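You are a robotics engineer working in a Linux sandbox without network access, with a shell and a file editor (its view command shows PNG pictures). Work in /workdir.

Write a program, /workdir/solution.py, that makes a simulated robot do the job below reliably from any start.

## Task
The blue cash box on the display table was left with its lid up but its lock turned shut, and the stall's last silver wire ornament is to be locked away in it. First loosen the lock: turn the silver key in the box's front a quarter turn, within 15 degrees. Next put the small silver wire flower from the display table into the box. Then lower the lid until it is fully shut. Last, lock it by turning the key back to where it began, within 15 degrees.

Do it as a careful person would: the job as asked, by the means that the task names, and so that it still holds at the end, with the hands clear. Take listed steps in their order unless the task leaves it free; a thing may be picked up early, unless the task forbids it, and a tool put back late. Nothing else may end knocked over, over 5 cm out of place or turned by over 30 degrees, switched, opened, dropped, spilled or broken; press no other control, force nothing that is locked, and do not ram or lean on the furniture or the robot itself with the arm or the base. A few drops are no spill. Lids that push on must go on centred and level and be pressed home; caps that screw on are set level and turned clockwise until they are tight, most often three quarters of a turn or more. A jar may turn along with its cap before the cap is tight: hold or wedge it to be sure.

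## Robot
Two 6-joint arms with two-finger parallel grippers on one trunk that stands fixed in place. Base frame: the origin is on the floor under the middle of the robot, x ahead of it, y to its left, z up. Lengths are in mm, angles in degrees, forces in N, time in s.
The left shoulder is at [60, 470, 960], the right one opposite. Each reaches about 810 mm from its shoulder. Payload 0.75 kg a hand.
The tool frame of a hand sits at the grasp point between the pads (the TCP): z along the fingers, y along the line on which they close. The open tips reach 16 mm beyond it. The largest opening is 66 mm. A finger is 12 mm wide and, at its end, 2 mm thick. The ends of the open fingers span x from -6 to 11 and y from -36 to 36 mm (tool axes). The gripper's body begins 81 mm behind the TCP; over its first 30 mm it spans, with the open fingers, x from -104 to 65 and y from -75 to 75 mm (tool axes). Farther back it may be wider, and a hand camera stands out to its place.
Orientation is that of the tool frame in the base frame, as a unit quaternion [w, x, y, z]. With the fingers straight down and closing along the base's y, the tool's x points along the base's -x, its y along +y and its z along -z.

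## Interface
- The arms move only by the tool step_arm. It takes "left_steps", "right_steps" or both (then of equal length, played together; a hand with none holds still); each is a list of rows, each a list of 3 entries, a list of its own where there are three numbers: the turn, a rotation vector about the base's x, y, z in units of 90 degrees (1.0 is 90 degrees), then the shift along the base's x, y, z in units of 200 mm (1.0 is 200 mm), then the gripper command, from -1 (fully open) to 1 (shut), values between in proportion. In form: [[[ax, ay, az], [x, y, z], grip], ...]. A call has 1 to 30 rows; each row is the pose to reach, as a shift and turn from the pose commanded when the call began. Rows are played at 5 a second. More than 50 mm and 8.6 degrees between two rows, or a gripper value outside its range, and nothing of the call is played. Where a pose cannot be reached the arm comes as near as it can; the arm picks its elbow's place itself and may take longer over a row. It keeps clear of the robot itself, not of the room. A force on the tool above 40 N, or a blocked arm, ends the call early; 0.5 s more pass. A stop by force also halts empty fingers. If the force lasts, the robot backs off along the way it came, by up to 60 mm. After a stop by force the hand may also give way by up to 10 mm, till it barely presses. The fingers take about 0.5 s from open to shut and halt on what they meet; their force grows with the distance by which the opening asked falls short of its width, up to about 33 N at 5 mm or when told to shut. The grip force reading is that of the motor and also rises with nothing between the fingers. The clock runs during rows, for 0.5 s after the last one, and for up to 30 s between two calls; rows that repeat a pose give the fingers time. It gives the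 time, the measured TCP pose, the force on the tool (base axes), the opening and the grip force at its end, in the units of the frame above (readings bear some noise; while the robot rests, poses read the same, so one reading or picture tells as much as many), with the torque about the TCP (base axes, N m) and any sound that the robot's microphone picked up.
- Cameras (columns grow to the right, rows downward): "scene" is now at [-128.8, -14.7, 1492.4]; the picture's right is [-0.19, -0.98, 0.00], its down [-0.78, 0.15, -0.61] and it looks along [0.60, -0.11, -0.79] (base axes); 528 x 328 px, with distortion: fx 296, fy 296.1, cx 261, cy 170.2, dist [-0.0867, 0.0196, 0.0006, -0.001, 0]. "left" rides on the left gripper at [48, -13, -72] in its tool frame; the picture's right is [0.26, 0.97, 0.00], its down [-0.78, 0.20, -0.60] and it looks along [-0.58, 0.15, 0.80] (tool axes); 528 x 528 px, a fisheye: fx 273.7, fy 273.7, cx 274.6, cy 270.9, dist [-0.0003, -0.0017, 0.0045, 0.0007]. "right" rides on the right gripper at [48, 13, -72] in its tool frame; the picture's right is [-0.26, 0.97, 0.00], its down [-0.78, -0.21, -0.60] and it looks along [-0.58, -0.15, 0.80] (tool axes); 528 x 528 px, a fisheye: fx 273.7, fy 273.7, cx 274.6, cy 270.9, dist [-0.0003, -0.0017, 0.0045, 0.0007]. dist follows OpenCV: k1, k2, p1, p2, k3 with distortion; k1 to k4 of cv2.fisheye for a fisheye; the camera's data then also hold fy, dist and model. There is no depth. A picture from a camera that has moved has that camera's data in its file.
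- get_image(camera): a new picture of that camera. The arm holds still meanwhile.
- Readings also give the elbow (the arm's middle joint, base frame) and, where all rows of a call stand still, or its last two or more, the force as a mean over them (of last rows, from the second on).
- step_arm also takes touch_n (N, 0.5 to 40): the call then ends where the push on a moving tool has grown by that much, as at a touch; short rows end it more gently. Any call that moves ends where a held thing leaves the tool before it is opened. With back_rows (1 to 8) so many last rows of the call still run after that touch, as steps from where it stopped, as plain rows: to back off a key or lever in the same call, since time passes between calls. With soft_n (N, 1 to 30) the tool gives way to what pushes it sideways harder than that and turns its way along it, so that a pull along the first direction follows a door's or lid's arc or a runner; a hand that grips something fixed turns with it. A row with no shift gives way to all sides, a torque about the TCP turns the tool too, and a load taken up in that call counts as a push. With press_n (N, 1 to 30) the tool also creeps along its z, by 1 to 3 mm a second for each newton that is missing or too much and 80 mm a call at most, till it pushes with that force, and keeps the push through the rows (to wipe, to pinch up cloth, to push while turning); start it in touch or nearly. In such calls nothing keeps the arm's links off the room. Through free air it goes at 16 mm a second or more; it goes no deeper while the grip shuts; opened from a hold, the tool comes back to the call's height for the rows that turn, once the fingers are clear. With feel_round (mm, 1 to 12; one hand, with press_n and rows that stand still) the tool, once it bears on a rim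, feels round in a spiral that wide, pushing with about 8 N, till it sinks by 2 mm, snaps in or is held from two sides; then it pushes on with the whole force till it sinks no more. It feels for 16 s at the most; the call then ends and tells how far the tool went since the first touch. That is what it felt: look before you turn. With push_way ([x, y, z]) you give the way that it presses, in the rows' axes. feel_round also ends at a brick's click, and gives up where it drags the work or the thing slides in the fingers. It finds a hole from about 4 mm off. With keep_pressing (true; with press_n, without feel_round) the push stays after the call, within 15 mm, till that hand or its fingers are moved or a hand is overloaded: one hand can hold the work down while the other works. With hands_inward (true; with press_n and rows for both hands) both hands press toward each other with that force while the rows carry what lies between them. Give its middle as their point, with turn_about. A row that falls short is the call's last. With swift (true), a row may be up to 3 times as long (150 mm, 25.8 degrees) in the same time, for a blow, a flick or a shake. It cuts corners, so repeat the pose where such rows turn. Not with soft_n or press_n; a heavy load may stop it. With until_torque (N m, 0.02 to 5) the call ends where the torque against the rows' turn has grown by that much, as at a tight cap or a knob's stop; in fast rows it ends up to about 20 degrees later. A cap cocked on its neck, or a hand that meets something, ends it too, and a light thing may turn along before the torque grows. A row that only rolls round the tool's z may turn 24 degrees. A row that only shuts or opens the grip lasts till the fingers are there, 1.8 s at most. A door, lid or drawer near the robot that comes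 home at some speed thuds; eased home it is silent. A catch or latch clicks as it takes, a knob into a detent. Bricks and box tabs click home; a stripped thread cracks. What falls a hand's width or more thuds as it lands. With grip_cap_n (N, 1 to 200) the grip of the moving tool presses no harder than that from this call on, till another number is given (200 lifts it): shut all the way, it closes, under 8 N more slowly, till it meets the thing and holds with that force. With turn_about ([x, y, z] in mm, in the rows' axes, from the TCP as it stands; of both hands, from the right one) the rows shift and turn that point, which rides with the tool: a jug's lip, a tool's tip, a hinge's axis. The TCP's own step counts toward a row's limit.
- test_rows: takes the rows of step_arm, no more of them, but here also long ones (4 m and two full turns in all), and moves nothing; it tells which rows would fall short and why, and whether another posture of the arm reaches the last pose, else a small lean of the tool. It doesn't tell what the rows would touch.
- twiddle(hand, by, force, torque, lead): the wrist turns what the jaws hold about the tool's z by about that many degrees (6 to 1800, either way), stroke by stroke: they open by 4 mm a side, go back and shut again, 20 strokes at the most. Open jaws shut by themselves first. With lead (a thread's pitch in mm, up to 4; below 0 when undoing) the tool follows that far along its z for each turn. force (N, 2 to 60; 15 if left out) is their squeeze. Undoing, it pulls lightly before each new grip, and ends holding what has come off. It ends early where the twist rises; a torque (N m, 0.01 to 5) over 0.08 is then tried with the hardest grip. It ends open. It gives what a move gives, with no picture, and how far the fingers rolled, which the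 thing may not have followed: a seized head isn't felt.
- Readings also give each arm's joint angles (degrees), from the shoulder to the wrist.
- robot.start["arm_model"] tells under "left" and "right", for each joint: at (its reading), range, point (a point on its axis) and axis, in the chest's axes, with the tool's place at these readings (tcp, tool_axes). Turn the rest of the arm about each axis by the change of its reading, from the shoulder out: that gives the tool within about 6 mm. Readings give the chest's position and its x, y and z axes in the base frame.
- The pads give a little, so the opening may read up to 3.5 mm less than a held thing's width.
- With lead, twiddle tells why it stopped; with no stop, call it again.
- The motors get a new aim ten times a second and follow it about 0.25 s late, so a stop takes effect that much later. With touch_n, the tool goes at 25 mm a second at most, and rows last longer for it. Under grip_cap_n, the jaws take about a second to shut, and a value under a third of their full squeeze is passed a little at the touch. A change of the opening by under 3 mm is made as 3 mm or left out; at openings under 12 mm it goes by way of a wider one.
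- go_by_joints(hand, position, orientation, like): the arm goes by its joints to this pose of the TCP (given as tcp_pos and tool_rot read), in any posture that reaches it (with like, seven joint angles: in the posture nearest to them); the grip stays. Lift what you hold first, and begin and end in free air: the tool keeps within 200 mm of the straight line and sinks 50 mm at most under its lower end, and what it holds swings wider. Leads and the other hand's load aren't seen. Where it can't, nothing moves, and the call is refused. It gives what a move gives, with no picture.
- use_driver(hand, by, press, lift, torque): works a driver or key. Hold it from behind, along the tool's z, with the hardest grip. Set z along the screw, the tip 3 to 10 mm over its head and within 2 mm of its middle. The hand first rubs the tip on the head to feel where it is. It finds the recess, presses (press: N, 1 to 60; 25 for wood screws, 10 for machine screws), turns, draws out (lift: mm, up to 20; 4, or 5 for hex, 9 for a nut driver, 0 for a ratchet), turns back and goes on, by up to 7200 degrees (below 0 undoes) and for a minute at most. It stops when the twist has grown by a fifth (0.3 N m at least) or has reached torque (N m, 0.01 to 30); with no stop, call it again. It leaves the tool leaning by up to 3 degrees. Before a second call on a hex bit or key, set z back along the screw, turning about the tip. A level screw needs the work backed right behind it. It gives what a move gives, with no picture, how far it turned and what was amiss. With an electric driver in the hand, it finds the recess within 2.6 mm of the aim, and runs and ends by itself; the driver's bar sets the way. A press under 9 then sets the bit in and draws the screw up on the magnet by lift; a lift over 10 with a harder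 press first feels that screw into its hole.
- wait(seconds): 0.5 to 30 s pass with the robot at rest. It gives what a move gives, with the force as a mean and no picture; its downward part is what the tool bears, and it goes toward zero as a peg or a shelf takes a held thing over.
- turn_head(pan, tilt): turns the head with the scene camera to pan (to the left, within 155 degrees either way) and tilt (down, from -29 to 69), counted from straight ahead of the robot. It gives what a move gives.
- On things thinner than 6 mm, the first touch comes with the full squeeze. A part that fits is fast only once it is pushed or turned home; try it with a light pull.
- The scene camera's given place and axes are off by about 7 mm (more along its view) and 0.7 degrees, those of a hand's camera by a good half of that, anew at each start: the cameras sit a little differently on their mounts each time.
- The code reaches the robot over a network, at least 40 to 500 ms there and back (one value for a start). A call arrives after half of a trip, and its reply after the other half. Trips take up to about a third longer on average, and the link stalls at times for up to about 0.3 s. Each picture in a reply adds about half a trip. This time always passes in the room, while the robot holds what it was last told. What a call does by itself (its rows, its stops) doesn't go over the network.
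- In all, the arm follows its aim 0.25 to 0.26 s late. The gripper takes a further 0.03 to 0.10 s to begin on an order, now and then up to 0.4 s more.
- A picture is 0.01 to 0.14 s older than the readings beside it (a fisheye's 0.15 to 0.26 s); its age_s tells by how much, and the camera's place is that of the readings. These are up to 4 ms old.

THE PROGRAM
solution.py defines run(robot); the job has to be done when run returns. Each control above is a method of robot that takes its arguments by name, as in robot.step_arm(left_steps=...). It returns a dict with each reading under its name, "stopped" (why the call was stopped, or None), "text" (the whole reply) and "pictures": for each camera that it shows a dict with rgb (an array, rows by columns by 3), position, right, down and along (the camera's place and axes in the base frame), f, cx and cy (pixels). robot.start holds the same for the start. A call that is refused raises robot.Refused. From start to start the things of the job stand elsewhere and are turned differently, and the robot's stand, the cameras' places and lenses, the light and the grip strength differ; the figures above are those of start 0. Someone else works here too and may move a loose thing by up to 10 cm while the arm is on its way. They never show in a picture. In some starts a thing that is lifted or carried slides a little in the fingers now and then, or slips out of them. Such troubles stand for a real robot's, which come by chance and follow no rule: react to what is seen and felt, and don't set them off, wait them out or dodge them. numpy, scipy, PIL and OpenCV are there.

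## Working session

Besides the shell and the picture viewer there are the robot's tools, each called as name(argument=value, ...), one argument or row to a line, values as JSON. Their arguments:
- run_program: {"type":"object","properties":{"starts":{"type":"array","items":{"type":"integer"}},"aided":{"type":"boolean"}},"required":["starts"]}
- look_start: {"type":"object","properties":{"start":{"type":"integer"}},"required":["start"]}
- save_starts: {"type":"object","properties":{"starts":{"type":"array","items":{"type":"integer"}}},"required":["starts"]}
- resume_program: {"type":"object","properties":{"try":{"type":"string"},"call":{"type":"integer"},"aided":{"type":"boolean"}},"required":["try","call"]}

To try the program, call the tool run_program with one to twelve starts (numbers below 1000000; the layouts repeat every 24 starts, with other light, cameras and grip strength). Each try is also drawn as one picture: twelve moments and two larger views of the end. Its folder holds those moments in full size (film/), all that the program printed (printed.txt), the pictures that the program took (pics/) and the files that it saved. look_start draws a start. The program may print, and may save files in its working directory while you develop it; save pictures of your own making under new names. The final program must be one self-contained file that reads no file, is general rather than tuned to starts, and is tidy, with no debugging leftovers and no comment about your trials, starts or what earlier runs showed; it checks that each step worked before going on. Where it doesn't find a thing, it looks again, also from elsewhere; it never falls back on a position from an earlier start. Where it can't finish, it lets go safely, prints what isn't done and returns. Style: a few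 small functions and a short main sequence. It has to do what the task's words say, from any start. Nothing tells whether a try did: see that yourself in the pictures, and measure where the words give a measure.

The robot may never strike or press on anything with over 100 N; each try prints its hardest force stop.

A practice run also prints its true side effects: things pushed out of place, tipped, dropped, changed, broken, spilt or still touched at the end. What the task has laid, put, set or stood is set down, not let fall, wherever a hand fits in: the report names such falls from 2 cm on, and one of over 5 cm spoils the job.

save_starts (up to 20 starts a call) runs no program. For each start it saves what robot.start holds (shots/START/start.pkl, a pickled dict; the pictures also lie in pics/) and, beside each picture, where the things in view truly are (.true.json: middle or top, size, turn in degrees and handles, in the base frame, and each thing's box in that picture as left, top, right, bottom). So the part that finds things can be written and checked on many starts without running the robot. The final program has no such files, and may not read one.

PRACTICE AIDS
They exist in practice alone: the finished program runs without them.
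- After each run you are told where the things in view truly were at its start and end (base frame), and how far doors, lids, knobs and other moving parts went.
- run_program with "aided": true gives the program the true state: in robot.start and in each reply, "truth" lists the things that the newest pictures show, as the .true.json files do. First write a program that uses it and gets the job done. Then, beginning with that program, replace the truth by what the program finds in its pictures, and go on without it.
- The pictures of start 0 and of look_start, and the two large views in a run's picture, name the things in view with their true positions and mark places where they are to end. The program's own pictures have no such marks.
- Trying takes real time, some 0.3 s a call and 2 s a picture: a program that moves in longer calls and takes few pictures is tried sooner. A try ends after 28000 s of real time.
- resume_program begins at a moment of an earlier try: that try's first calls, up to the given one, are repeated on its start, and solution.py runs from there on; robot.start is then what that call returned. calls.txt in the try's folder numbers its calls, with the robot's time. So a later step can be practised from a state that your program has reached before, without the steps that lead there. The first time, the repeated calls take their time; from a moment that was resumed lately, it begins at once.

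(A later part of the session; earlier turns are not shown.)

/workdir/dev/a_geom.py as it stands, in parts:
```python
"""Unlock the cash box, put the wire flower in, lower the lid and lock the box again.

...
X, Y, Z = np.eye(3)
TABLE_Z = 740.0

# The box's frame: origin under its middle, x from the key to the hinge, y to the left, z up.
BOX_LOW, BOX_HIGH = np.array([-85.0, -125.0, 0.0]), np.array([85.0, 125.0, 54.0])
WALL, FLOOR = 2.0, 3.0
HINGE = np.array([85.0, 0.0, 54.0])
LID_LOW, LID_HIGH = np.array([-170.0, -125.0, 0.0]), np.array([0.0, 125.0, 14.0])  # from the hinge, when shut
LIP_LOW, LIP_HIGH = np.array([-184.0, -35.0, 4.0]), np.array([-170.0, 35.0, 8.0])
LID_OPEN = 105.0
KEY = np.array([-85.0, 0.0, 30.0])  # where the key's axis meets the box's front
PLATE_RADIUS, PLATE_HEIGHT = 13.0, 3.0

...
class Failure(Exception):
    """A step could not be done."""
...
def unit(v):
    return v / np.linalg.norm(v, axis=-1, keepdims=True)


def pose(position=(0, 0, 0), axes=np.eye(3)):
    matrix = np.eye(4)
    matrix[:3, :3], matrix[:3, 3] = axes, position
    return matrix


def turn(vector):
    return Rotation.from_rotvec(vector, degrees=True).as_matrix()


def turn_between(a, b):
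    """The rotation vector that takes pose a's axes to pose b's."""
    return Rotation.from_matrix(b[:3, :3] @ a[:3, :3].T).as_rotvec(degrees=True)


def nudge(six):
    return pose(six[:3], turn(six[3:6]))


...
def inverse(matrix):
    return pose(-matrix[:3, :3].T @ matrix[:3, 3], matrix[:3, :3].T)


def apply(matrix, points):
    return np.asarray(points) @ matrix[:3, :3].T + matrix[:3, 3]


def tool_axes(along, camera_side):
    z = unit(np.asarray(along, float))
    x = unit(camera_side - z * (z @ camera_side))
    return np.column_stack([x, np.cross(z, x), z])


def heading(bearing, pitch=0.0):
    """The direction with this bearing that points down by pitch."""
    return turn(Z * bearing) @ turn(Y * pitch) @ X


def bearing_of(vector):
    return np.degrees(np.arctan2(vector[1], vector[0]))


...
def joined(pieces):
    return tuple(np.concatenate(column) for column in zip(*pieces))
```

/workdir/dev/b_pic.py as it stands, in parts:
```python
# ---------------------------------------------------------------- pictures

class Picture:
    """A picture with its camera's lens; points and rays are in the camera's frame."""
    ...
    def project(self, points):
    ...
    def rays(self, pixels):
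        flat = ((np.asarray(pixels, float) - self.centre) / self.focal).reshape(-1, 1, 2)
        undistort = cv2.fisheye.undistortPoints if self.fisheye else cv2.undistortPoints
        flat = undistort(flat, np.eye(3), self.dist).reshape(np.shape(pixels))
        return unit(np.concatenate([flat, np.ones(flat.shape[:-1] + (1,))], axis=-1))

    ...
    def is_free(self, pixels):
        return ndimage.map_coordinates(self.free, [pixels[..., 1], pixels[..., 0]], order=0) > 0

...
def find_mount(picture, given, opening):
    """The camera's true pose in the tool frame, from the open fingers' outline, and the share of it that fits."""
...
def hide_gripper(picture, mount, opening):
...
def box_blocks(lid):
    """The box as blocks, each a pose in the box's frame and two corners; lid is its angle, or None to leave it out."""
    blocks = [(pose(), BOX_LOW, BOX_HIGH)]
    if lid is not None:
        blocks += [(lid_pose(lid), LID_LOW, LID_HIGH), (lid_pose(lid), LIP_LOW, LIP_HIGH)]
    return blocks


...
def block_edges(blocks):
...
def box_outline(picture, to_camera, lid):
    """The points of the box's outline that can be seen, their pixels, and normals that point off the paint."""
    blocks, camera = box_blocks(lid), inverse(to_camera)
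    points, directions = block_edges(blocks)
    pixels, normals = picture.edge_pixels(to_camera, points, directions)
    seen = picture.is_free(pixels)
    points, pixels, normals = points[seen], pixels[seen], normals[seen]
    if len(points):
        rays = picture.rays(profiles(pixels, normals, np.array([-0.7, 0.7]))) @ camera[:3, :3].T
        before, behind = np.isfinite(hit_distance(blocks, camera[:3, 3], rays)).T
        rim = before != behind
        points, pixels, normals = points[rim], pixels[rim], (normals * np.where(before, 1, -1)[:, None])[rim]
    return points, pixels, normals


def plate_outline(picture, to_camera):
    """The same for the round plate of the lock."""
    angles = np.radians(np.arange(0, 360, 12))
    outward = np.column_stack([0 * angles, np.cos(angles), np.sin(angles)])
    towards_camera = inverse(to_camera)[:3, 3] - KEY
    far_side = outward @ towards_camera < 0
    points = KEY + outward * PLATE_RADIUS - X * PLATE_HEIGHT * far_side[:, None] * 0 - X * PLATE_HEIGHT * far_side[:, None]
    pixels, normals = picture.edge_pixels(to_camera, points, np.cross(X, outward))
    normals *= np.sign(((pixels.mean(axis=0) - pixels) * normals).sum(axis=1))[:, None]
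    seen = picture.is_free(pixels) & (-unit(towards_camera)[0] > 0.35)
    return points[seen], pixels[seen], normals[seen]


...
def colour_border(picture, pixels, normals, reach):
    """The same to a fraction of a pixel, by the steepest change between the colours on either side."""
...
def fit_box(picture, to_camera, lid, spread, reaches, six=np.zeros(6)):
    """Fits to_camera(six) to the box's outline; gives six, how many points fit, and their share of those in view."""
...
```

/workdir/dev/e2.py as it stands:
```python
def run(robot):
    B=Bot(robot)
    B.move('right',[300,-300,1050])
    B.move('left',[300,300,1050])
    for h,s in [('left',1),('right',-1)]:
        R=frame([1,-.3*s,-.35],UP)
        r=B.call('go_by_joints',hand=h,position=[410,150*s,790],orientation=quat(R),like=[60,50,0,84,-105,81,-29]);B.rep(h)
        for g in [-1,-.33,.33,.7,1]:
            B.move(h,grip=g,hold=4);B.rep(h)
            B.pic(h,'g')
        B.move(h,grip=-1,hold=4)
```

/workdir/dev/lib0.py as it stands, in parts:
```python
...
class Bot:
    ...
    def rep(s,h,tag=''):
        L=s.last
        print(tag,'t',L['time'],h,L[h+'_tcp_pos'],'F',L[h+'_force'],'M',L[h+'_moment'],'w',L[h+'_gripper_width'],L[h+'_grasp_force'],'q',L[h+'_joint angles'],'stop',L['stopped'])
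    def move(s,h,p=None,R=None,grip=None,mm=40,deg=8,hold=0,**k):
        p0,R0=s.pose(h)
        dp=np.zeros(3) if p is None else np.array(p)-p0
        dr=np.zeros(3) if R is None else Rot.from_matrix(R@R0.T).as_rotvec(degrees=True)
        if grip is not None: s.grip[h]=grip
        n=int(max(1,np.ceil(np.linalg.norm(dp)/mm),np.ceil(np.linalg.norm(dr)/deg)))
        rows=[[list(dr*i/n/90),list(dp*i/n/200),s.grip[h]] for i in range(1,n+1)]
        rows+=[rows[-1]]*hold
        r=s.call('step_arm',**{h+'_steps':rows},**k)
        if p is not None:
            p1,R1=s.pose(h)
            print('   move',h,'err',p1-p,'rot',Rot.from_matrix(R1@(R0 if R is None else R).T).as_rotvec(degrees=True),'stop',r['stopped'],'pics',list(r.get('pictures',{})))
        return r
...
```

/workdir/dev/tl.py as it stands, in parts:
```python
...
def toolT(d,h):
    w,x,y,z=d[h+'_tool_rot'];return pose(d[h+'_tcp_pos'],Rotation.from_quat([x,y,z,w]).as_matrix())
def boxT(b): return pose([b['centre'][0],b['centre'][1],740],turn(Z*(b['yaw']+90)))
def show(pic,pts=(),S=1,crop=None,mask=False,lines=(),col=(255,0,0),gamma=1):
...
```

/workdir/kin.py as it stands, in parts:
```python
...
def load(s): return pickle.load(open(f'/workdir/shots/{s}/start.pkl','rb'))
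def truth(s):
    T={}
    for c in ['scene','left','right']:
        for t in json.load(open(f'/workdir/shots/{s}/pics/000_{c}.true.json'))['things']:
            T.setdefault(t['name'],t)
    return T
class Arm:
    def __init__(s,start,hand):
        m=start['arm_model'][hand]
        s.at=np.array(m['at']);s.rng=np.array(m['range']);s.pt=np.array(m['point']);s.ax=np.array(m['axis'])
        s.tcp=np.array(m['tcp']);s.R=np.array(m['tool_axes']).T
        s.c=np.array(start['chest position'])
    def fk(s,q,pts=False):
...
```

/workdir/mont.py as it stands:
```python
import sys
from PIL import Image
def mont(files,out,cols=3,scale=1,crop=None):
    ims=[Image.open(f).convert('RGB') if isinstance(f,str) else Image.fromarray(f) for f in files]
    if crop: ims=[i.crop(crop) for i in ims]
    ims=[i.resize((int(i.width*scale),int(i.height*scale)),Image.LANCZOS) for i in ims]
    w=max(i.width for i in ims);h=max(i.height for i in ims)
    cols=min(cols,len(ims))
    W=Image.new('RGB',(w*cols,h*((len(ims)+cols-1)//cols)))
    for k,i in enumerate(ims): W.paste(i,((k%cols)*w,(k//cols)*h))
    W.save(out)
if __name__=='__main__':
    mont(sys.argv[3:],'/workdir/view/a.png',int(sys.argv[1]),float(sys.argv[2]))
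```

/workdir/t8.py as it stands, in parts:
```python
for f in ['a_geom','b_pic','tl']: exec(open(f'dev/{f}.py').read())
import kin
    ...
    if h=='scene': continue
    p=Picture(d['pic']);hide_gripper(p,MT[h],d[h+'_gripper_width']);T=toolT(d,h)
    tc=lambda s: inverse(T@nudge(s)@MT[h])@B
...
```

View /workdir/view/a.png

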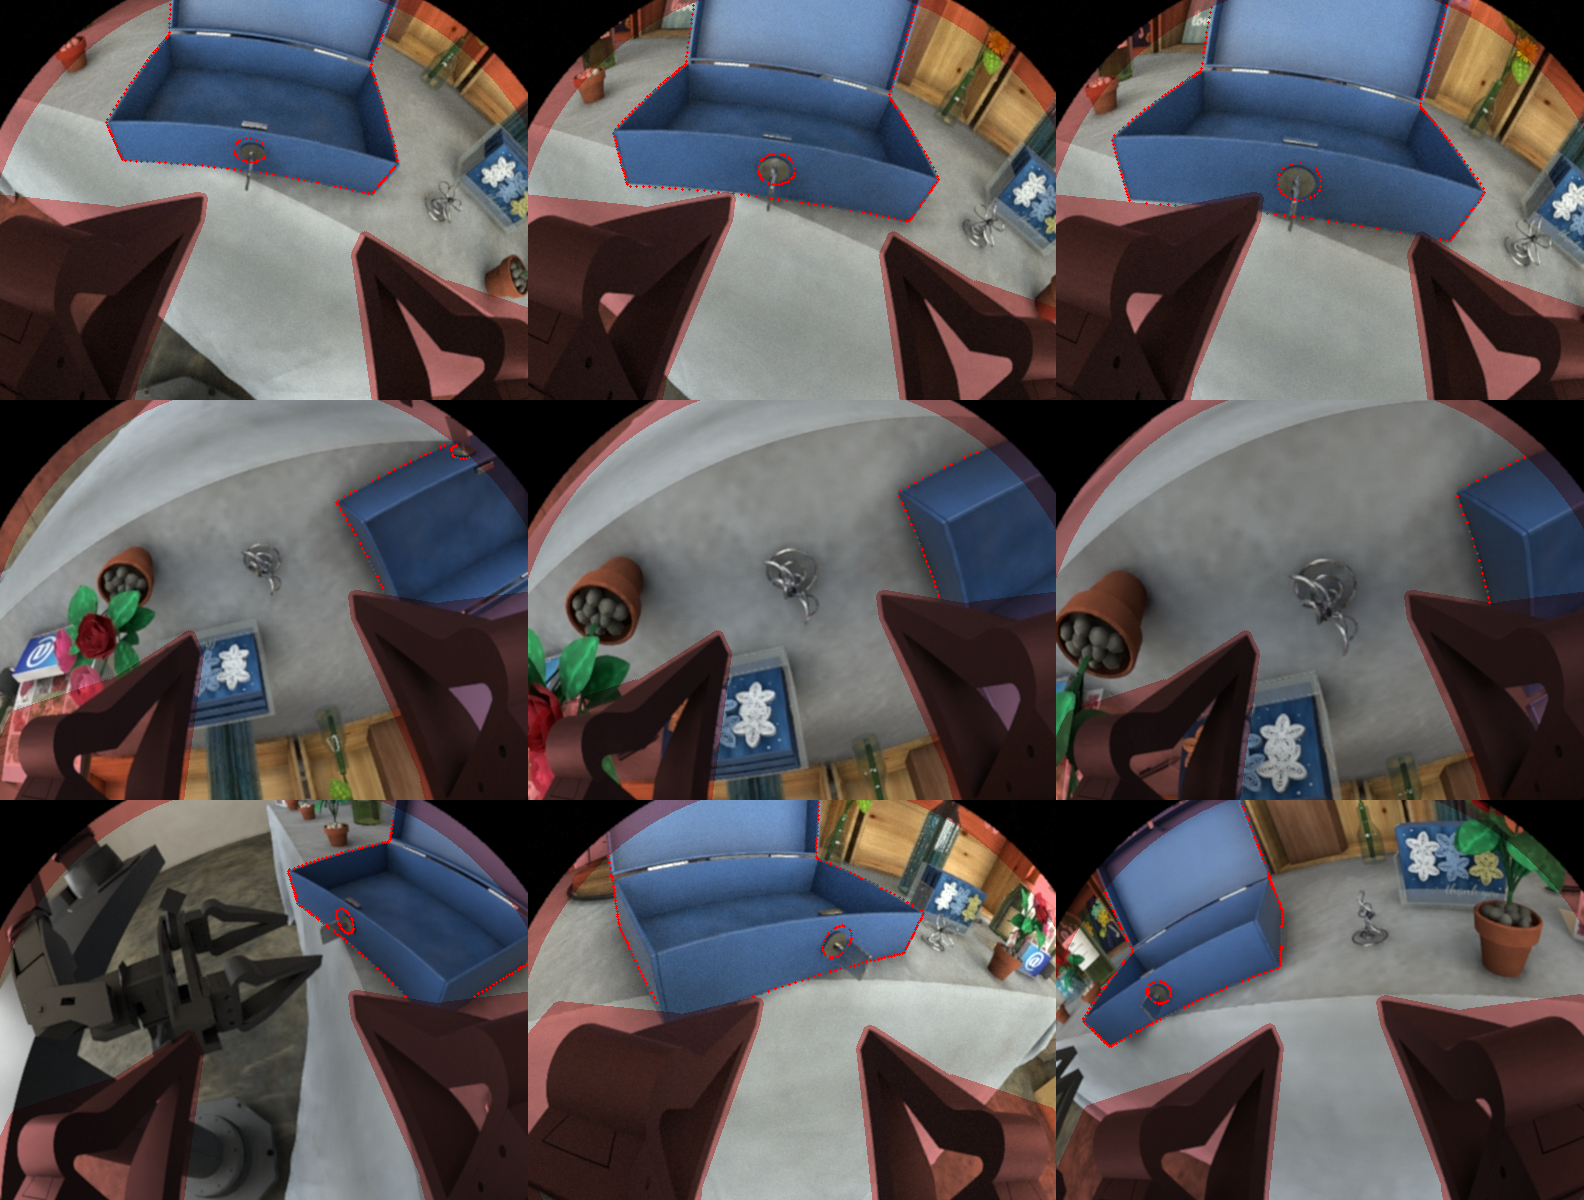

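```bash
cd /workdir; cat > t9.py <<'E'
for f in ['a_geom','b_pic','tl']: exec(open(f'dev/{f}.py').read())
import kin
obs=[]
def add(d,h,data,M,B,lid=105):
    p=Picture(data);hide_gripper(p,M,d[h+'_gripper_width']);T=toolT(d,h)
    tc=lambda s: inverse(T@nudge(s)@M)@B
    six,n,q=fit_box(p,tc,lid,np.repeat([12.,5],3),[50,30,18,10,6,3,2])
    if n>70: obs.append([p,tc,six,lid])
    return six,n,q
for s in range(0,28):
    d=kin.load(s);B=boxT(kin.truth(s)['cash box']);MT={}
    for h in ['left','right']:
        p=Picture(d['pictures'][h]);MT[h],q=find_mount(p,inverse(toolT(d,h))@p.place,66)
        r=add(d,h,d['pictures'][h],MT[h],B)
        if h=='left' and s<12: print(s,h,round(q,2),*r)
    if s==2:
        for f in sorted(glob.glob('runs/00[45]_start2/p0*.pkl')):
            e=pickle.load(open(f,'rb'))
            if e['cam']!='scene': add(e,e['cam'],e['pic'],MT[e['cam']],B)
print(len(obs))
names='xf xb H l_near l_far l_lo l_hi l_w lip_far lip_w lip_lo lip_hi pr ph kz'.split()
def setp(m):
    global BOX_LOW,BOX_HIGH,LID_LOW,LID_HIGH,LIP_LOW,LIP_HIGH,PLATE_RADIUS,PLATE_HEIGHT,KEY
    BOX_LOW=np.array([m[0],-125,0]);BOX_HIGH=np.array([m[1],125,m[2]])
    LID_LOW=np.array([m[4],-m[7],m[5]]);LID_HIGH=np.array([m[3],m[7],m[6]])
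    LIP_LOW=np.array([m[8],-m[9],m[10]]);LIP_HIGH=np.array([m[4],m[9],m[11]])
    PLATE_RADIUS=m[12];PLATE_HEIGHT=m[13];KEY=np.array([m[0],0,m[14]])
m0=np.array([-85,85,54,0,-170,0,14,125,-184,35,4,8,11,3,30.]);m=m0.copy()
def allpts(lid,far):
    a=np.radians(np.arange(0,360,12));o=np.column_stack([0*a,np.cos(a),np.sin(a)])
    return np.vstack([block_edges(box_blocks(lid))[0],KEY+o*PLATE_RADIUS,KEY+o*PLATE_RADIUS-X*PLATE_HEIGHT])
from scipy.spatial import cKDTree
for it in range(6):
    setp(m);H=np.zeros((15,15));g=np.zeros(15);rs=[]
    for o in obs:
        p,tc,six,lid=o;setp(m)
        six,n,q=fit_box(p,tc,lid,np.repeat([12.,5],3),[5,3,2],six);o[2]=six
        P,px,nr=joined([box_outline(p,tc(six),lid),plate_outline(p,tc(six))])
        tg,f=colour_border(p,px,nr,3 if it<3 else 2);P,tg,nr=P[f],tg[f],nr[f]
        A=allpts(lid,0);idx=cKDTree(A).query(P)[1]
        res=lambda A,s:((p.project(apply(tc(s),A[idx]))-tg)*nr).sum(1)
        r=res(A,six);J=[]
        for k in range(15):
            for e in (1e-3,-1e-3):
                setp(m+np.eye(15)[k]*e);A2=allpts(lid,0)
                if len(A2)==len(A): break
            J.append((res(A2,six)-r)/e)
        J=np.array(J).T;K=np.array([(res(A,six+np.eye(6)[k]*1e-3)-r)/1e-3 for k in range(6)]).T
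        w=1/(1+(r/1.0)**2);KK=K.T@(K*w[:,None])+np.diag(.25/np.repeat([12.,5],3)**2);KJ=K.T@(J*w[:,None])
        H+=J.T@(J*w[:,None])-KJ.T@np.linalg.solve(KK,KJ);g+=J.T@(w*r)-KJ.T@np.linalg.solve(KK,K.T@(w*r));rs.append(r)
    H+=np.eye(15)*.1;m=m-np.linalg.solve(H,g+.1*(m-m0))
    print(np.median(abs(np.concatenate(rs))).round(2),' '.join(f'{a}={b:.1f}' for a,b in zip(names,m)))
print(np.sqrt(np.diag(np.linalg.inv(H))))
setp(m);ims=[]
for i in [3,5,9,11,0,20]:
    p,tc,six,lid=obs[i];px=joined([box_outline(p,tc(six),lid),plate_outline(p,tc(six))])[1];c=px.mean(0).astype(int)
    ims.append(show(p,px,S=2,crop=(c[0]-132,c[1]-120,c[0]+132,c[1]+120)))
mont(ims,'view/a.png',3)
E
python3 t9.py
```

```text
0 left 0.93 [ 6.66  4.25  5.28  0.23 -1.13  3.55] 180 0.656934306569343
1 left 0.92 [-1.3   2.77 -8.73 -0.27  0.14  2.82] 204 0.6777408637873754
2 left 0.98 [-10.73   3.7  -18.88  -1.58  -1.35   2.96] 225 0.6944444444444444
3 left 0.94 [10.95  6.4  -1.89  1.44  3.54  2.14] 159 0.828125
4 left 0.83 [ -6.75  -3.63 -13.67  -2.49   1.76   5.19] 106 0.6162790697674418
5 left 0.99 [ 3.25 -2.93 -7.59  1.49  1.36 -0.56] 255 0.6929347826086957
6 left 0.95 [-4.69 -0.22 -5.83 -1.88 -2.88 -2.3 ] 204 0.7786259541984732
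7 left 0.9 [ 2.59 -2.35 -2.18 -1.35 -1.47  2.11] 164 0.7354260089686099
8 left 0.96 [-3.09  8.78 -4.89 -2.52  0.84  3.32] 169 0.7130801687763713
9 left 0.96 [-12.85   3.4  -16.65  -2.59   1.78  -1.05] 145 0.7397959183673469
10 left 0.94 [-1.63  6.45 -9.68  0.62  1.64 -0.78] 214 0.7016393442622951
11 left 0.98 [ 8.   -1.65 -0.54  2.26 -0.84 -1.82] 166 0.664
68
0.25 xf=-84.9 xb=83.2 H=52.6 l_near=-2.0 l_far=-170.4 l_lo=2.8 l_hi=14.9 l_w=125.3 lip_far=-184.4 lip_w=35.2 lip_lo=3.9 lip_hi=5.3 pr=10.6 ph=3.4 kz=29.9
0.25 xf=-84.7 xb=83.3 H=52.2 l_near=-1.8 l_far=-170.8 l_lo=4.8 l_hi=13.5 l_w=125.6 lip_far=-184.3 lip_w=35.3 lip_lo=3.9 lip_hi=4.3 pr=10.4 ph=3.7 kz=29.9
0.25 xf=-84.6 xb=83.1 H=52.1 l_near=-1.6 l_far=-171.5 l_lo=6.2 l_hi=10.5 l_w=126.0 lip_far=-184.1 lip_w=35.2 lip_lo=4.4 lip_hi=4.6 pr=10.3 ph=3.8 kz=29.9
0.25 xf=-84.5 xb=81.8 H=52.2 l_near=-1.4 l_far=-171.4 l_lo=7.0 l_hi=8.4 l_w=126.0 lip_far=-183.5 lip_w=35.1 lip_lo=5.2 lip_hi=5.4 pr=10.4 ph=3.7 kz=30.0
0.25 xf=-84.5 xb=81.4 H=52.2 l_near=-1.4 l_far=-171.2 l_lo=7.7 l_hi=8.4 l_w=126.0 lip_far=-183.1 lip_w=35.1 lip_lo=6.1 lip_hi=6.2 pr=10.4 ph=3.7 kz=30.1
0.25 xf=-84.5 xb=81.1 H=52.3 l_near=-1.4 l_far=-171.2 l_lo=7.9 l_hi=8.2 l_w=126.0 lip_far=-183.0 lip_w=35.1 lip_lo=6.4 lip_hi=6.5 pr=10.4 ph=3.7 kz=30.1
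[1.2  1.21 0.13 0.36 0.38 1.16 1.16 0.07 0.4  0.14 1.21 1.21 0.08 0.18 0.12]
```

View /workdir/view/a.png

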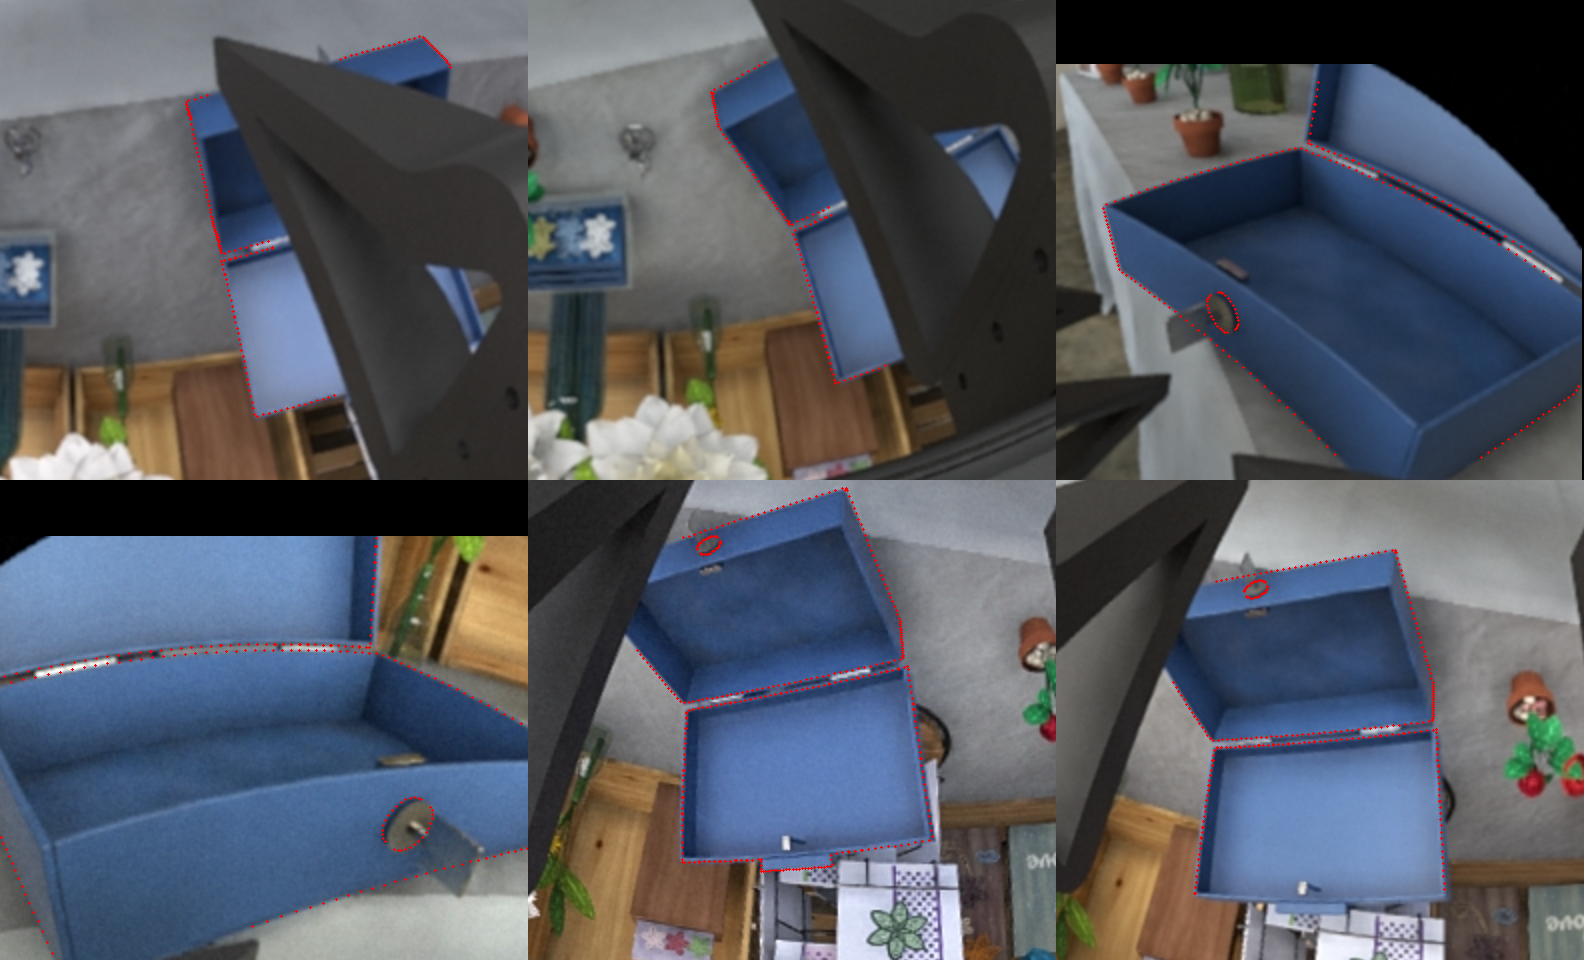

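```bash
cd /workdir; python3 - <<'E'
s=open('dev/a_geom.py').read()
s=s.replace("np.array([85.0, 125.0, 54.0])","np.array([85.0, 125.0, 52.8])").replace("13.0, 3.0","10.5, 3.3")
s=s.replace("np.array([-184.0, -35.0, 4.0]), np.array([-170.0, 35.0, 8.0])","np.array([-184.0, -35.0, 3.5]), np.array([-170.0, 35.0, 7.5])")
s=s.replace("np.array([-170.0, -125.0, 0.0]), np.array([0.0, 125.0, 14.0])","np.array([-170.0, -125.0, -1.2]), np.array([0.0, 125.0, 14.0])")
open('dev/a_geom.py','w').write(s)
s=open('dev/b_pic.py').read()
s=s.replace("    seen = picture.is_free(pixels)\n    points, pixels, normals = points[seen]","    seen = picture.is_free(pixels) & (np.linalg.norm((points - HINGE)[:, ::2], axis=1) > 4)\n    points, pixels, normals = points[seen]")
s=s.replace(" - X * PLATE_HEIGHT * far_side[:, None] * 0","")
s+='''def find_box(picture):
    """The open box's pose on the table from the scene camera's picture, or None."""
    _, _, stats, middles = cv2.connectedComponentsWithStats((picture.blue > 0).astype(np.uint8))
    best, most = None, 0
    for blob in 1 + np.argsort(-stats[1:, cv2.CC_STAT_AREA])[:3]:
        ray = picture.place[:3, :3] @ picture.rays(middles[blob])
        if ray[2] > -0.2:
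            continue
        middle = picture.place[:3, 3] + ray * (TABLE_Z + 70 - picture.place[2, 3]) / ray[2]
        for bearing in range(-60, 61, 20):
            guess = pose([middle[0], middle[1], TABLE_Z], turn(Z * bearing)) @ pose(-45 * X)
            six, count, share = fit_box(picture, lambda s: inverse(picture.place) @ guess @ nudge(s), LID_OPEN,
                                        np.array([60, 60, 0.05, 0.05, 0.05, 25]), (18, 12, 8, 5, 3, 2))
            if count > most and share > 0.5:
                best, most = guess @ nudge(six * [1, 1, 0, 0, 0, 1]), count
    return best


'''
open('dev/b_pic.py','w').write(s)
E
cat > dev/d_arm.py <<'E'
# ---------------------------------------------------------------- the arms

class Kinematics:
    """An arm's joints as robot.start tells them."""
    MOVING = [0, 1, 3, 4, 5, 6]

    def __init__(self, start, name):
        model = start["arm_model"][name]
        chest = pose(start["chest position"], np.array(start["chest axes"]).T)
        self.zero = np.array(model["at"])[self.MOVING]
        self.low, self.high = np.array(model["range"])[self.MOVING].T
        self.points = apply(chest, np.array(model["point"])[self.MOVING])
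        self.axes = unit(np.array(model["axis"])[self.MOVING] @ chest[:3, :3].T)
        self.tool = chest @ pose(model["tcp"], Rotation.from_matrix(np.array(model["tool_axes"]).T).as_matrix())

    def forward(self, joints):
        """The tool's pose, and each joint's point and axis."""
        carried, points, axes = np.eye(4), [], []
        for point, axis, rotation in zip(self.points, self.axes, turn(self.axes * (joints - self.zero)[:, None])):
            points.append(apply(carried, point))
            axes.append(carried[:3, :3] @ axis)
            carried = carried @ pose(point - rotation @ point, rotation)
        return carried @ self.tool, np.array(points), np.array(axes)

    def solve(self, target, near, margin=1.5):
        """The joints near these that reach the pose, clear of their limits and of a straight elbow, or None."""
        joints = np.array(near, float)
        for _ in range(25):
            tool, points, axes = self.forward(joints)
            miss = np.concatenate([target[:3, 3] - tool[:3, 3], 3 * turn_between(tool, target)])
            if np.linalg.norm(miss) < 0.3:
                inside = (joints > self.low + margin).all() and (joints < self.high - margin).all()
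                return joints if inside and joints[2] > 24 + 2 * margin and joints[4] > 12 else None
            jacobian = np.hstack([np.radians(np.cross(axes, tool[:3, 3] - points)), 3 * axes]).T
            step = np.linalg.solve(jacobian.T @ jacobian + 0.02 * np.eye(6), jacobian.T @ miss)
            joints += step * min(1.0, 25 / np.abs(step).max())
        return None


class Hand:
    """One arm. Its poses are true ones: the readings, corrected by what its camera last saw of the box."""

    def __init__(self, robot, name, box):
        self.robot, self.name, self.box = robot, name, box
        self.side = 1 if name == "left" else -1
        self.state = robot.start
        self.arm = Kinematics(robot.start, name)
        self.shift, self.lean = np.zeros(3), np.eye(3)
        self.grip = OPENING
        self.mount = None

    def read(self, what):
        return np.array(self.state[f"{self.name}_{what}"])

    @property
    def reading(self):
        return pose(self.read("tcp_pos"), Rotation.from_quat(np.roll(self.read("tool_rot"), -1)).as_matrix())

    @property
    def tool(self):
        reading = self.reading
        return pose(reading[:3, 3] + self.shift, self.lean @ reading[:3, :3])

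    @property
    def joints(self):
        return self.read("joint angles")[Kinematics.MOVING]

    @property
    def opening(self):
        return float(self.read("gripper_width"))

    def as_read(self, target):
        return pose(target[:3, 3] - self.shift, self.lean.T @ target[:3, :3])

    def joints_for(self, target, near=None, margin=1.5):
        return self.arm.solve(self.as_read(target), self.joints if near is None else near, margin)

    def call(self, control, **arguments):
        reply = getattr(self.robot, control)(**arguments)
        self.state = {**self.state, **reply}
        return reply["stopped"]

    def refresh(self):
        self.call("wait", seconds=0.5)

    def play(self, poses, **options):
        """Plays one row for each pose; gives why the arm was stopped, if it was."""
        for first in range(0, len(poses), 30):
            start = poses[first - 1] if first else self.tool
            rows = [[(self.lean.T @ turn_between(start, p) / 90).tolist(), ((p - start)[:3, 3] / 200).tolist(),
                     1 - 2 * self.grip / OPENING] for p in poses[first:first + 30]]
            stopped = self.call("step_arm", **{f"{self.name}_steps": rows}, **options)
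            if stopped:
                return stopped
        return None

    def move(self, *targets, stride=30.0, **options):
        """Goes in straight lines through the poses, stride mm or a fifth of that in degrees a row."""
        poses, start = [], self.tool
        for target in targets:
            shift, rotation = (target - start)[:3, 3], turn_between(start, target)
            count = int(np.ceil(max(np.linalg.norm(shift), 5 * np.linalg.norm(rotation), 1e-6) / stride))
            poses += [pose(start[:3, 3] + shift * part, turn(rotation * part) @ start[:3, :3])
                      for part in np.arange(1, count + 1) / count]
            start = target
        return self.play(poses, **options)

    def settle(self, target, within=1.2, tries=3):
        """Makes up for the joints' friction, which leaves the tool short of its aim."""
        for _ in range(tries):
            if distance(self.tool, target) < within:
                break
            self.move(target)

    def swing(self, target, near):
        """Goes by the joints, through free air, to the pose in the posture next to near."""
        joints = self.joints_for(target, near, margin=0.5)
        if joints is None:
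            raise Failure(f"the {self.name} hand cannot reach where it should go")
        aim = self.as_read(target)
        self.call("go_by_joints", hand=self.name, position=aim[:3, 3].tolist(), like=np.insert(joints, 2, 0).tolist(),
                  orientation=np.roll(Rotation.from_matrix(aim[:3, :3]).as_quat(), 1).tolist())

    def set_grip(self, opening, force=200):
        self.grip = opening
        self.play([self.tool] * (2 if opening else 5), grip_cap_n=force)

    def calibrate(self, data):
        picture = Picture(data)
        mount, share = find_mount(picture, inverse(self.reading) @ picture.place, self.opening)
        if share > 0.7:
            self.mount = mount
        return share > 0.7

    def photograph(self):
        picture = Picture(self.robot.get_image(camera=self.name)["pictures"][self.name])
        hide_gripper(picture, self.mount, self.opening)
        return picture

    def to_camera(self):
        """From the room to this hand's camera."""
        return inverse(self.tool @ self.mount)

    def look(self, lid, wide=True):
        """Takes a picture and corrects the hand's pose by the box in it; gives the picture, and if that worked."""
        picture, tool = self.photograph(), self.tool
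        spread = np.repeat([14.0, 5.0] if wide else [4.0, 1.5], 3)
        six, count, share = fit_box(picture, lambda s: inverse(tool @ nudge(s) @ self.mount) @ self.box, lid, spread,
                                    (50, 30, 18, 10, 6, 3, 2) if wide else (14, 9, 6, 3, 2))
        seen = count >= (60 if wide else 15) and share > 0.55
        if seen:
            tool, reading = tool @ nudge(six), self.reading
            self.shift, self.lean = (tool - reading)[:3, 3], tool[:3, :3] @ reading[:3, :3].T
        return picture, seen


E
python3 - <<'E'
s=open('/workdir/dev/a_geom.py').read()
s=s.replace("TABLE_Z = 740.0\n","TABLE_Z = 740.0\nOPENING = 66.0\n")
s=s.replace("def nudge(six):",'''def distance(a, b):
    """How far two poses are apart, a degree counting as a millimetre."""
    return np.hypot(np.linalg.norm((a - b)[:3, 3]), np.linalg.norm(turn_between(a, b)))


def nudge(six):''')
open('/workdir/dev/a_geom.py','w').write(s)
E
cat > dev/dbg.py <<'E'
# ---- debugging hooks (development only)
import pickle
np.set_printoptions(precision=1,suppress=True,linewidth=200)
DBG={'n':0}
_call=Hand.call
def _dcall(self,control,**a):
    r=_call(self,control,**a)
    o={k:v for k,v in a.items() if 'steps' not in k and k not in('position','orientation','like','hand')}
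    extra=[l for l in self.state['text'].split('\n') if not any(l.startswith(p) for p in('time','left_','right_','chest','head','left joints allow','right joints allow'))]
    print(f"  [{self.state['time']:.1f}] {self.name[0]} {control} {o or ''} box-rel",apply(inverse(self.box),self.tool[:3,3]),'q',self.joints.round(),'w',self.opening,self.read('grasp_force'),'F',self.read('force').round(),'M',self.read('moment'),r or '',extra or '')
    return r
Hand.call=_dcall
_photo=Hand.photograph
def _dphoto(self):
    r=self.robot.get_image(camera=self.name);data=r['pictures'][self.name]
    picture=Picture(data);hide_gripper(picture,self.mount,self.opening)
    DBG['n']+=1
    pickle.dump(dict(pic=data,cam=self.name,tool=self.tool,reading=self.reading,mount=self.mount,box=self.box,opening=self.opening,truth=r.get('truth'),joints=self.joints,time=self.state['time']),open(f"h{DBG['n']:02d}_{self.name}.pkl",'wb'))
    print('  photo',DBG['n'])
    return picture
Hand.photograph=_dphoto
_fit=fit_box
def fit_box(*a,**k):
    r=_fit(*a,**k)
    if a[0].fisheye: print('    fit',r[0],r[1],round(r[2],2))
    return r
def things(r): return {t['name']:t for t in r['truth']}
E
cat > t10.py <<'E'
for f in ['a_geom','b_pic','d_arm','tl']: exec(open(f'dev/{f}.py').read())
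import kin
for s in range(28):
    d=kin.load(s);t=time.time();B=find_box(Picture(d['pictures']['scene']));T=boxT(kin.truth(s)['cash box'])
    print(s,None if B is None else ((B-T)[:2,3].round(),turn_between(T,B)[2].round(1)),round(time.time()-t,1),end=' | ')
E
python3 t10.py
```

```text
0 (array([ -1., -12.]), np.float64(-0.2)) 1.5 | 1 (array([ 10., -16.]), np.float64(-0.4)) 1.1 | 2 (array([ 4., -6.]), np.float64(-0.5)) 1.7 | 3 (array([9., 7.]), np.float64(0.3)) 1.7 | 4 (array([-0.,  0.]), np.float64(-0.8)) 1.5 | 5 (array([20., -5.]), np.float64(-0.3)) 1.6 | 6 (array([ 8., -8.]), np.float64(-0.4)) 1.6 | 7 (array([-8.,  5.]), np.float64(-0.3)) 1.6 | 8 (array([17., -2.]), np.float64(0.2)) 1.1 | 9 (array([35., 55.]), np.float64(-89.1)) 1.2 | 10 None 1.7 | 11 (array([21.,  5.]), np.float64(-0.5)) 1.5 | 12 (array([27.,  5.]), np.float64(-0.9)) 1.6 | 13 (array([11., -2.]), np.float64(0.6)) 1.6 | 14 (array([-0.,  6.]), np.float64(-0.6)) 1.7 | 15 (array([15.,  3.]), np.float64(0.0)) 1.7 | 16 (array([12.,  6.]), np.float64(0.1)) 1.7 | 17 None 1.7 | 18 (array([10., 10.]), np.float64(-0.3)) 1.7 | 19 (array([21.,  3.]), np.float64(0.4)) 1.0 | 20 (array([8., 2.]), np.float64(0.1)) 1.7 | 21 (array([-1., -1.]), np.float64(-0.6)) 1.7 | 22 (array([-8., -8.]), np.float64(-0.0)) 1.6 | 23 (array([7., 5.]), np.float64(0.8)) 1.1 | 24 (array([15.,  8.]), np.float64(0.3)) 1.6 | 25 (array([-11.,  -0.]), np.float64(-1.6)) 1.0 | 26 (array([-5.,  1.]), np.float64(0.4)) 1.8 | 27 None 1.1 | 
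```

```bash
cd /workdir; cat > dev/e3.py <<'E'
def setup(robot):
    hands={n:Hand(robot,n,pose()) for n in('left','right')}
    for n,h in hands.items(): print('mount',h.calibrate(robot.start['pictures'][n]),h.mount[:3,3])
    for n,h in hands.items(): h.move(pose([280,300*h.side,1050],tool_axes(-Z,-X)),stride=40)
    robot.turn_head(pan=0,tilt=48)
    box=find_box(Picture(robot.get_image(camera='scene')['pictures']['scene']))
    print('box',box[:3,3],bearing_of(box[:3,0]))
    for h in hands.values(): h.box=box
    return hands,box
def tr(robot):
    T=things(robot.get_image(camera='scene'))
    print('TRUTH',{k:(v['centre'],v.get('yaw'),v.get('now'),v.get('tilt')) for k,v in T.items() if 'box' in k or 'wire' in k})
def run(robot):
    hands,box=setup(robot)
    h=hands['left']
    def kp(back,tilt=20,yaw=0): return box@pose(KEY-24*X,tool_axes(heading(yaw,tilt),Z))@pose(-(12+back)*Z)
    h.swing(kp(90,35),[63,55,84,-105,81,-29])
    h.look(105)
    h.move(kp(40));h.settle(kp(40));h.look(105)
    h.grip=30
    h.move(kp(0),stride=15);h.settle(kp(0));h.look(105,False);h.settle(kp(0))
    tr(robot)
    h.set_grip(0,15);h.look(105,False);tr(robot)
    t=h.tool
    for a in (30,30,30,10,10):
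        h.move(h.tool@pose(axes=turn(-Z*a)),until_torque=0.3);h.look(105,False);tr(robot)
    h.set_grip(30);h.look(105,False);tr(robot)
    h.move(h.tool@pose(-40*Z));h.grip=66;h.move(kp(40));h.look(105);tr(robot)
E
cat dev/a_geom.py dev/b_pic.py dev/d_arm.py dev/dbg.py dev/e3.py > solution.py
```

```text
(no output)
```

run_program(
  starts=[2],
  aided=true,
)

```text
start 2: the program ran to its end; ended at 41 s after 43 calls; force stops 0; side effects: none; picture: runs/006_start2/film.png
truly, at the start (base frame, mm): cash box key middle [502.0, 67.0, 774.0], turned to 0.0 degrees (shut 0.0, open 90.0); wire flower middle [587.0, -133.0, 762.0], turned 22.0 degrees; cash box middle [586.0, 95.0, 768.0], turned -70.0 degrees; cash box lid middle [707.0, 139.0, 874.0], turned to 105.0 degrees (shut 0.0, open 105.0); potted pink roses middle [538.0, -250.0, 814.0], turned -90.0 degrees
truly, at the end (base frame, mm): cash box key middle [568.0, 24.0, 774.0], turned to 0.0 degrees (shut 0.0, open 90.0); wire flower middle [587.0, -133.0, 762.0], turned 22.0 degrees; cash box middle [644.0, 71.0, 768.0], turned -57.0 degrees; cash box lid middle [752.0, 141.0, 874.0], turned to 105.0 degrees (shut 0.0, open 105.0); potted pink roses middle [538.0, -250.0, 814.0], turned -90.0 degrees; blue card pack middle [657.0, -220.0, 787.0], turned -98.0 degrees; blue card pack middle [675.0, -222.0, 787.0], turned -98.0 degrees; right acrylic card tray middle [675.0, -222.0, 785.0], turned -98.0 degrees; blue card pack middle [692.0, -225.0, 787.0], turned -98.0 degrees; black loop flower middle [564.0, -513.0, 836.0], turned -89.0 degrees; contact card bundle middle [562.0, -389.0, 773.0], turned -104.0 degrees; picture sign middle [614.0, -402.0, 826.0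], turned -104.0 degrees; potted scarlet roses middle [585.0, 409.0, 813.0], turned -90.0 degrees; teal flower card middle [799.0, 231.0, 867.0], turned -90.0 degrees; ribbed blue vase middle [800.0, -256.0, 863.0], turned -90.0 degrees
truly, parts that move: cash box key turns from 0 (shut) to 90 (open) degrees: 0 at the start, 0 to 0 on the way, 0 at the end; cash box lid turns from 0 (shut) to 105 (open) degrees: 105 at the start, 105 to 105 on the way, 105 at the end
eft hand out of reach, approached as far as the arm can: row 5 (row 5: joint 2 at its end (1 is at the shoulder); short by 2.0 mm and 5.0 degrees)']
  photo 7
    fit [ -1.    3.8 -10.2   1.6   0.1  -0.5] 150 0.65
TRUTH {'cash box key': ([568.0, 24.0, 774.0], None, 0.0, None), 'wire flower': ([587.0, -133.0, 762.0], 22.0, None, 0), 'cash box': ([644.0, 71.0, 768.0], -57.0, None, 0), 'cash box lid': ([752.0, 141.0, 874.0], None, 105.0, None)}
  [33.2] l step_arm {'until_torque': 0.3} box-rel [-183.    64.5   53.1] q [ 64.  70.  49. -68.  80.  29.] w 0.0 18.9 F [-10.  20.   7.] M [-0.2  0.2 -0.3]  
  photo 8
    fit [-0.8 -0.3 -0.9  0.1 -0.  -0.1] 151 0.64
TRUTH {'cash box key': ([568.0, 24.0, 774.0], None, 0.0, None), 'wire flower': ([587.0, -133.0, 762.0], 22.0, None, 0), 'cash box': ([644.0, 71.0, 768.0], -57.0, None, 0), 'cash box lid': ([752.0, 141.0, 874.0], None, 105.0, None)}
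  [35.0] l step_arm {'until_torque': 0.3} box-rel [-184.3   63.7   53.7] q [ 64.  70.  49. -68.  80.  38.] w 0.0 19.7 F [-9. 20.  7.] M [-0.1  0.1 -0.2]  
  photo 9
    fit [ 2.3 -2.7 13.  -1.7 -0.4 -0. ] 131 0.69
TRUTH {'cash box key': ([568.0, 24.0, 774.0], None, 0.0, None), 'wire flower': ([587.0, -133.0, 762.0], 22.0, None, 0), 'cash box': ([644.0, 71.0, 768.0], -57.0, None, 0), 'cash box lid': ([752.0, 141.0, 874.0], None, 105.0, None)}
  [37.1] l step_arm {'grip_cap_n': 200} box-rel [-173.1   64.    45.9] q [ 64.  70.  49. -68.  80.  39.] w 30.0 0.1 F [ 4. -9. -0.] M [-0.   0.1  0.1]  
  photo 10
    fit [-0.8  0.2 -2.2  0.3  0.3  0.4] 161 0.71
TRUTH {'cash box key': ([568.0, 24.0, 774.0], None, 0.0, None), 'wire flower': ([587.0, -133.0, 762.0], 22.0, None, 0), 'cash box': ([644.0, 71.0, 768.0], -57.0, None, 0), 'cash box lid': ([752.0, 141.0, 874.0], None, 105.0, None)}
  [39.0] l step_arm  box-rel [-209.9   72.5   42.8] q [ 68.  69.  54. -67.  82.  42.] w 30.0 0.0 F [ 10. -22. -11.] M [-0.1  0.  -0.4]  
  [40.5] l step_arm  box-rel [-201.2   53.8   64.4] q [ 67.  70.  45. -65.  84.  15.] w 66.0 0.1 F [-9. 24.  6.] M [-0.2 -0.  -0.4]  ['left hand out of reach, approached as far as the arm can: row 4 (row 4: joint 2 at its end (1 is at the shoulder); short by 5.0 mm and 3.0 degrees)']
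  photo 11
    fit [ 8.5 -2.5 -1.5 -0.3 -0.2 -0.4] 249 0.71
TRUTH {'cash box key': ([568.0, 24.0, 774.0], None, 0.0, None), 'wire flower': ([587.0, -133.0, 762.0], 22.0, None, 0), 'cash box': ([644.0, 71.0, 768.0], -57.0, None, 0), 'cash box lid': ([752.0, 141.0, 874.0], None, 105.0, None)}
```

```bash
cd /workdir; head -32 runs/006_start2/printed.txt | cut -c1-330; cat runs/006_start2/calls.txt | head -20;  cd runs/006_start2/pics; python3 /workdir/mont.py 4 0.7 $(ls *left.png | sed -n 2,9p)
```

```text
mount True [ 50.2 -16.3 -78.8]
mount True [ 49.6  13.4 -79.7]
  [2.3] l step_arm  box-rel [ 281.2  298.1 1051.4] q [ 38. -14. 107.   0.  88.  38.] w 66.0 0.1 F [ 8. -8.  5.] M [0.2 0.2 0. ]  
  [4.2] r step_arm  box-rel [ 280.2 -297.7 1052.7] q [ 38. -15. 107.   0.  88.  38.] w 66.0 0.1 F [9. 7. 6.] M [-0.3  0.3 -0. ]  
box [590.2  88.  740. ] 19.765749550161416
  [9.7] l go_by_joints  box-rel [-192.4    6.1   81. ] q [ 69.  54.  66. -58.  73. -66.] w 66.0 0.0 F [-6. 18.  5.] M [0.1 0.  0.3]  
  photo 1
    fit [  1.5  10.9 -18.1  -3.8   4.1   4.4] 156 0.87
  [11.5] l step_arm  box-rel [-160.6   -2.    46.8] q [ 66.  66.  59. -70.  77. -57.] w 66.0 0.0 F [-7. 19.  7.] M [-0.2  0.3 -0.2]  
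  [12.4] l step_arm  box-rel [-158.1   -0.4   47.4] q [ 66.  66.  58. -70.  77. -56.] w 66.0 0.2 F [-8. 19.  8.] M [-0.2  0.3 -0.2]  
  photo 2
    fit [-11.3 -74.4 -28.3 -11.2   0.2   4.5] 159 0.85
  [14.0] l step_arm  box-rel [-177.5   64.5   45.6] q [ 65.  70.  50. -69.  79. -60.] w 30.0 0.1 F [-11.  21.   9.] M [-0.2  0.  -0.4]  ['left hand out of reach, approached as far as the arm can: row 2 (row 2: joint 2 at its end (1 is at the shoulder); short by 16.0 mm and 2.0 degrees)']
  [14.9] l step_arm  box-rel [-177.4   64.4   45.6] q [ 65.  70.  50. -69.  79. -60.] w 30.0 0.1 F [-10.  20.   9.] M [-0.2 -0.  -0.3]  ['left hand out of reach, approached as far as the arm can: row 1 (row 1: joint 2 at its end (1 is at the shoulder); short by 29.0 mm and 3.0 degrees)']
  [15.8] l step_arm  box-rel [-176.    64.7   45.8] q [ 65.  70.  50. -69.  79. -60.] w 30.0 0.0 F [-11.  21.   8.] M [-0.1 -0.  -0.2]  ['left hand out of reach, approached as far as the arm can: row 1 (row 1: joint 2 at its end (1 is at the shoulder); short by 28.0 mm and 3.0 degrees)']
  [16.7] l step_arm  box-rel [-175.9   64.6   45.8] q [ 65.  70.  50. -69.  79. -60.] w 30.0 0.1 F [-8. 21.  8.] M [-0.1 -0.  -0.2]  ['left hand out of reach, approached as far as the arm can: row 1 (row 1: joint 2 at its end (1 is at the shoulder); short by 28.0 mm and 3.0 degrees)']
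  photo 3
    fit [ 0.5  2.5 -2.9  0.5  0.1 -0.2] 149 0.8
  [18.1] l step_arm  box-rel [-177.9   62.8   47.1] q [ 64.  70.  50. -69.  79. -60.] w 30.0 0.2 F [-8. 15.  7.] M [-0.  -0.1 -0.1]  ['left hand out of reach, approached as far as the arm can: row 1 (row 1: joint 2 at its end (1 is at the shoulder); short by 28.0 mm and 3.0 degrees)']
  [19.0] l step_arm  box-rel [-177.    63.3   46.3] q [ 64.  70.  50. -68.  79. -60.] w 30.0 0.1 F [-10.  19.   7.] M [ 0.  -0.1 -0. ]  ['left hand out of reach, approached as far as the arm can: row 1 (row 1: joint 2 at its end (1 is at the shoulder); short by 28.0 mm and 3.0 degrees)']
  [19.9] l step_arm  box-rel [-176.4   63.2   46.6] q [ 64.  70.  50. -68.  79. -61.] w 30.0 0.1 F [-8. 15.  6.] M [ 0.1 -0.1  0.1]  ['left hand out of reach, approached as far as the arm can: row 1 (row 1: joint 2 at its end (1 is at the shoulder); short by 28.0 mm and 3.0 degrees)']
TRUTH {'cash box key': ([568.0, 24.0, 774.0], None, 0.0, None), 'wire flower': ([587.0, -133.0, 762.0], 22.0, None, 0), 'cash box': ([644.0, 71.0, 768.0], -57.0, None, 0), 'cash box lid': ([752.0, 141.0, 874.0], None, 105.0, None)}
  [23.6] l step_arm {'grip_cap_n': 15} box-rel [-176.2   62.8   47.2] q [ 64.  70.  49. -68.  79. -60.] w 0.0 19.3 F [-10.  20.   7.] M [-0.3  0.3 -0.2]  
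  photo 4
    fit [ 0.1  0.3  0.6 -0.  -0.   0.1] 158 0.85
TRUTH {'cash box key': ([568.0, 24.0, 774.0], None, 0.0, None), 'wire flower': ([587.0, -133.0, 762.0], 22.0, None, 0), 'cash box': ([644.0, 71.0, 768.0], -57.0, None, 0), 'cash box lid': ([752.0, 141.0, 874.0], None, 105.0, None)}
  [26.4] l step_arm {'until_torque': 0.3} box-rel [-175.5   62.3   48. ] q [ 64.  70.  49. -68.  80. -31.] w 0.0 19.6 F [-3.  7.  4.] M [ 0.   0.  -0.1]  
  photo 5
    fit [ 0.  -0.4 -0.  -0.  -0.1  0.2] 141 0.73
TRUTH {'cash box key': ([568.0, 24.0, 774.0], None, 0.0, None), 'wire flower': ([587.0, -133.0, 762.0], 22.0, None, 0), 'cash box': ([644.0, 71.0, 768.0], -57.0, None, 0), 'cash box lid': ([752.0, 141.0, 874.0], None, 105.0, None)}
  [28.9] l step_arm {'until_torque': 0.3} box-rel [-175.6   63.7   47. ] q [ 64.  70.  49. -68.  80.  -1.] w 0.0 19.3 F [ 3. -8.  0.] M [0.  0.1 0.2]  
  photo 6
1 2.3 s step_arm
2 4.2 s step_arm
3 5.6 s turn_head
4 5.8 s get_image
5 9.7 s go_by_joints
6 9.9 s get_image
7 11.5 s step_arm
8 12.4 s step_arm
9 12.6 s get_image
10 14.0 s step_arm
11 14.9 s step_arm
12 15.8 s step_arm
13 16.7 s step_arm
14 16.9 s get_image
15 18.1 s step_arm
16 19.0 s step_arm
17 19.9 s step_arm
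18 20.1 s get_image
19 23.6 s step_arm
20 23.8 s get_image
```

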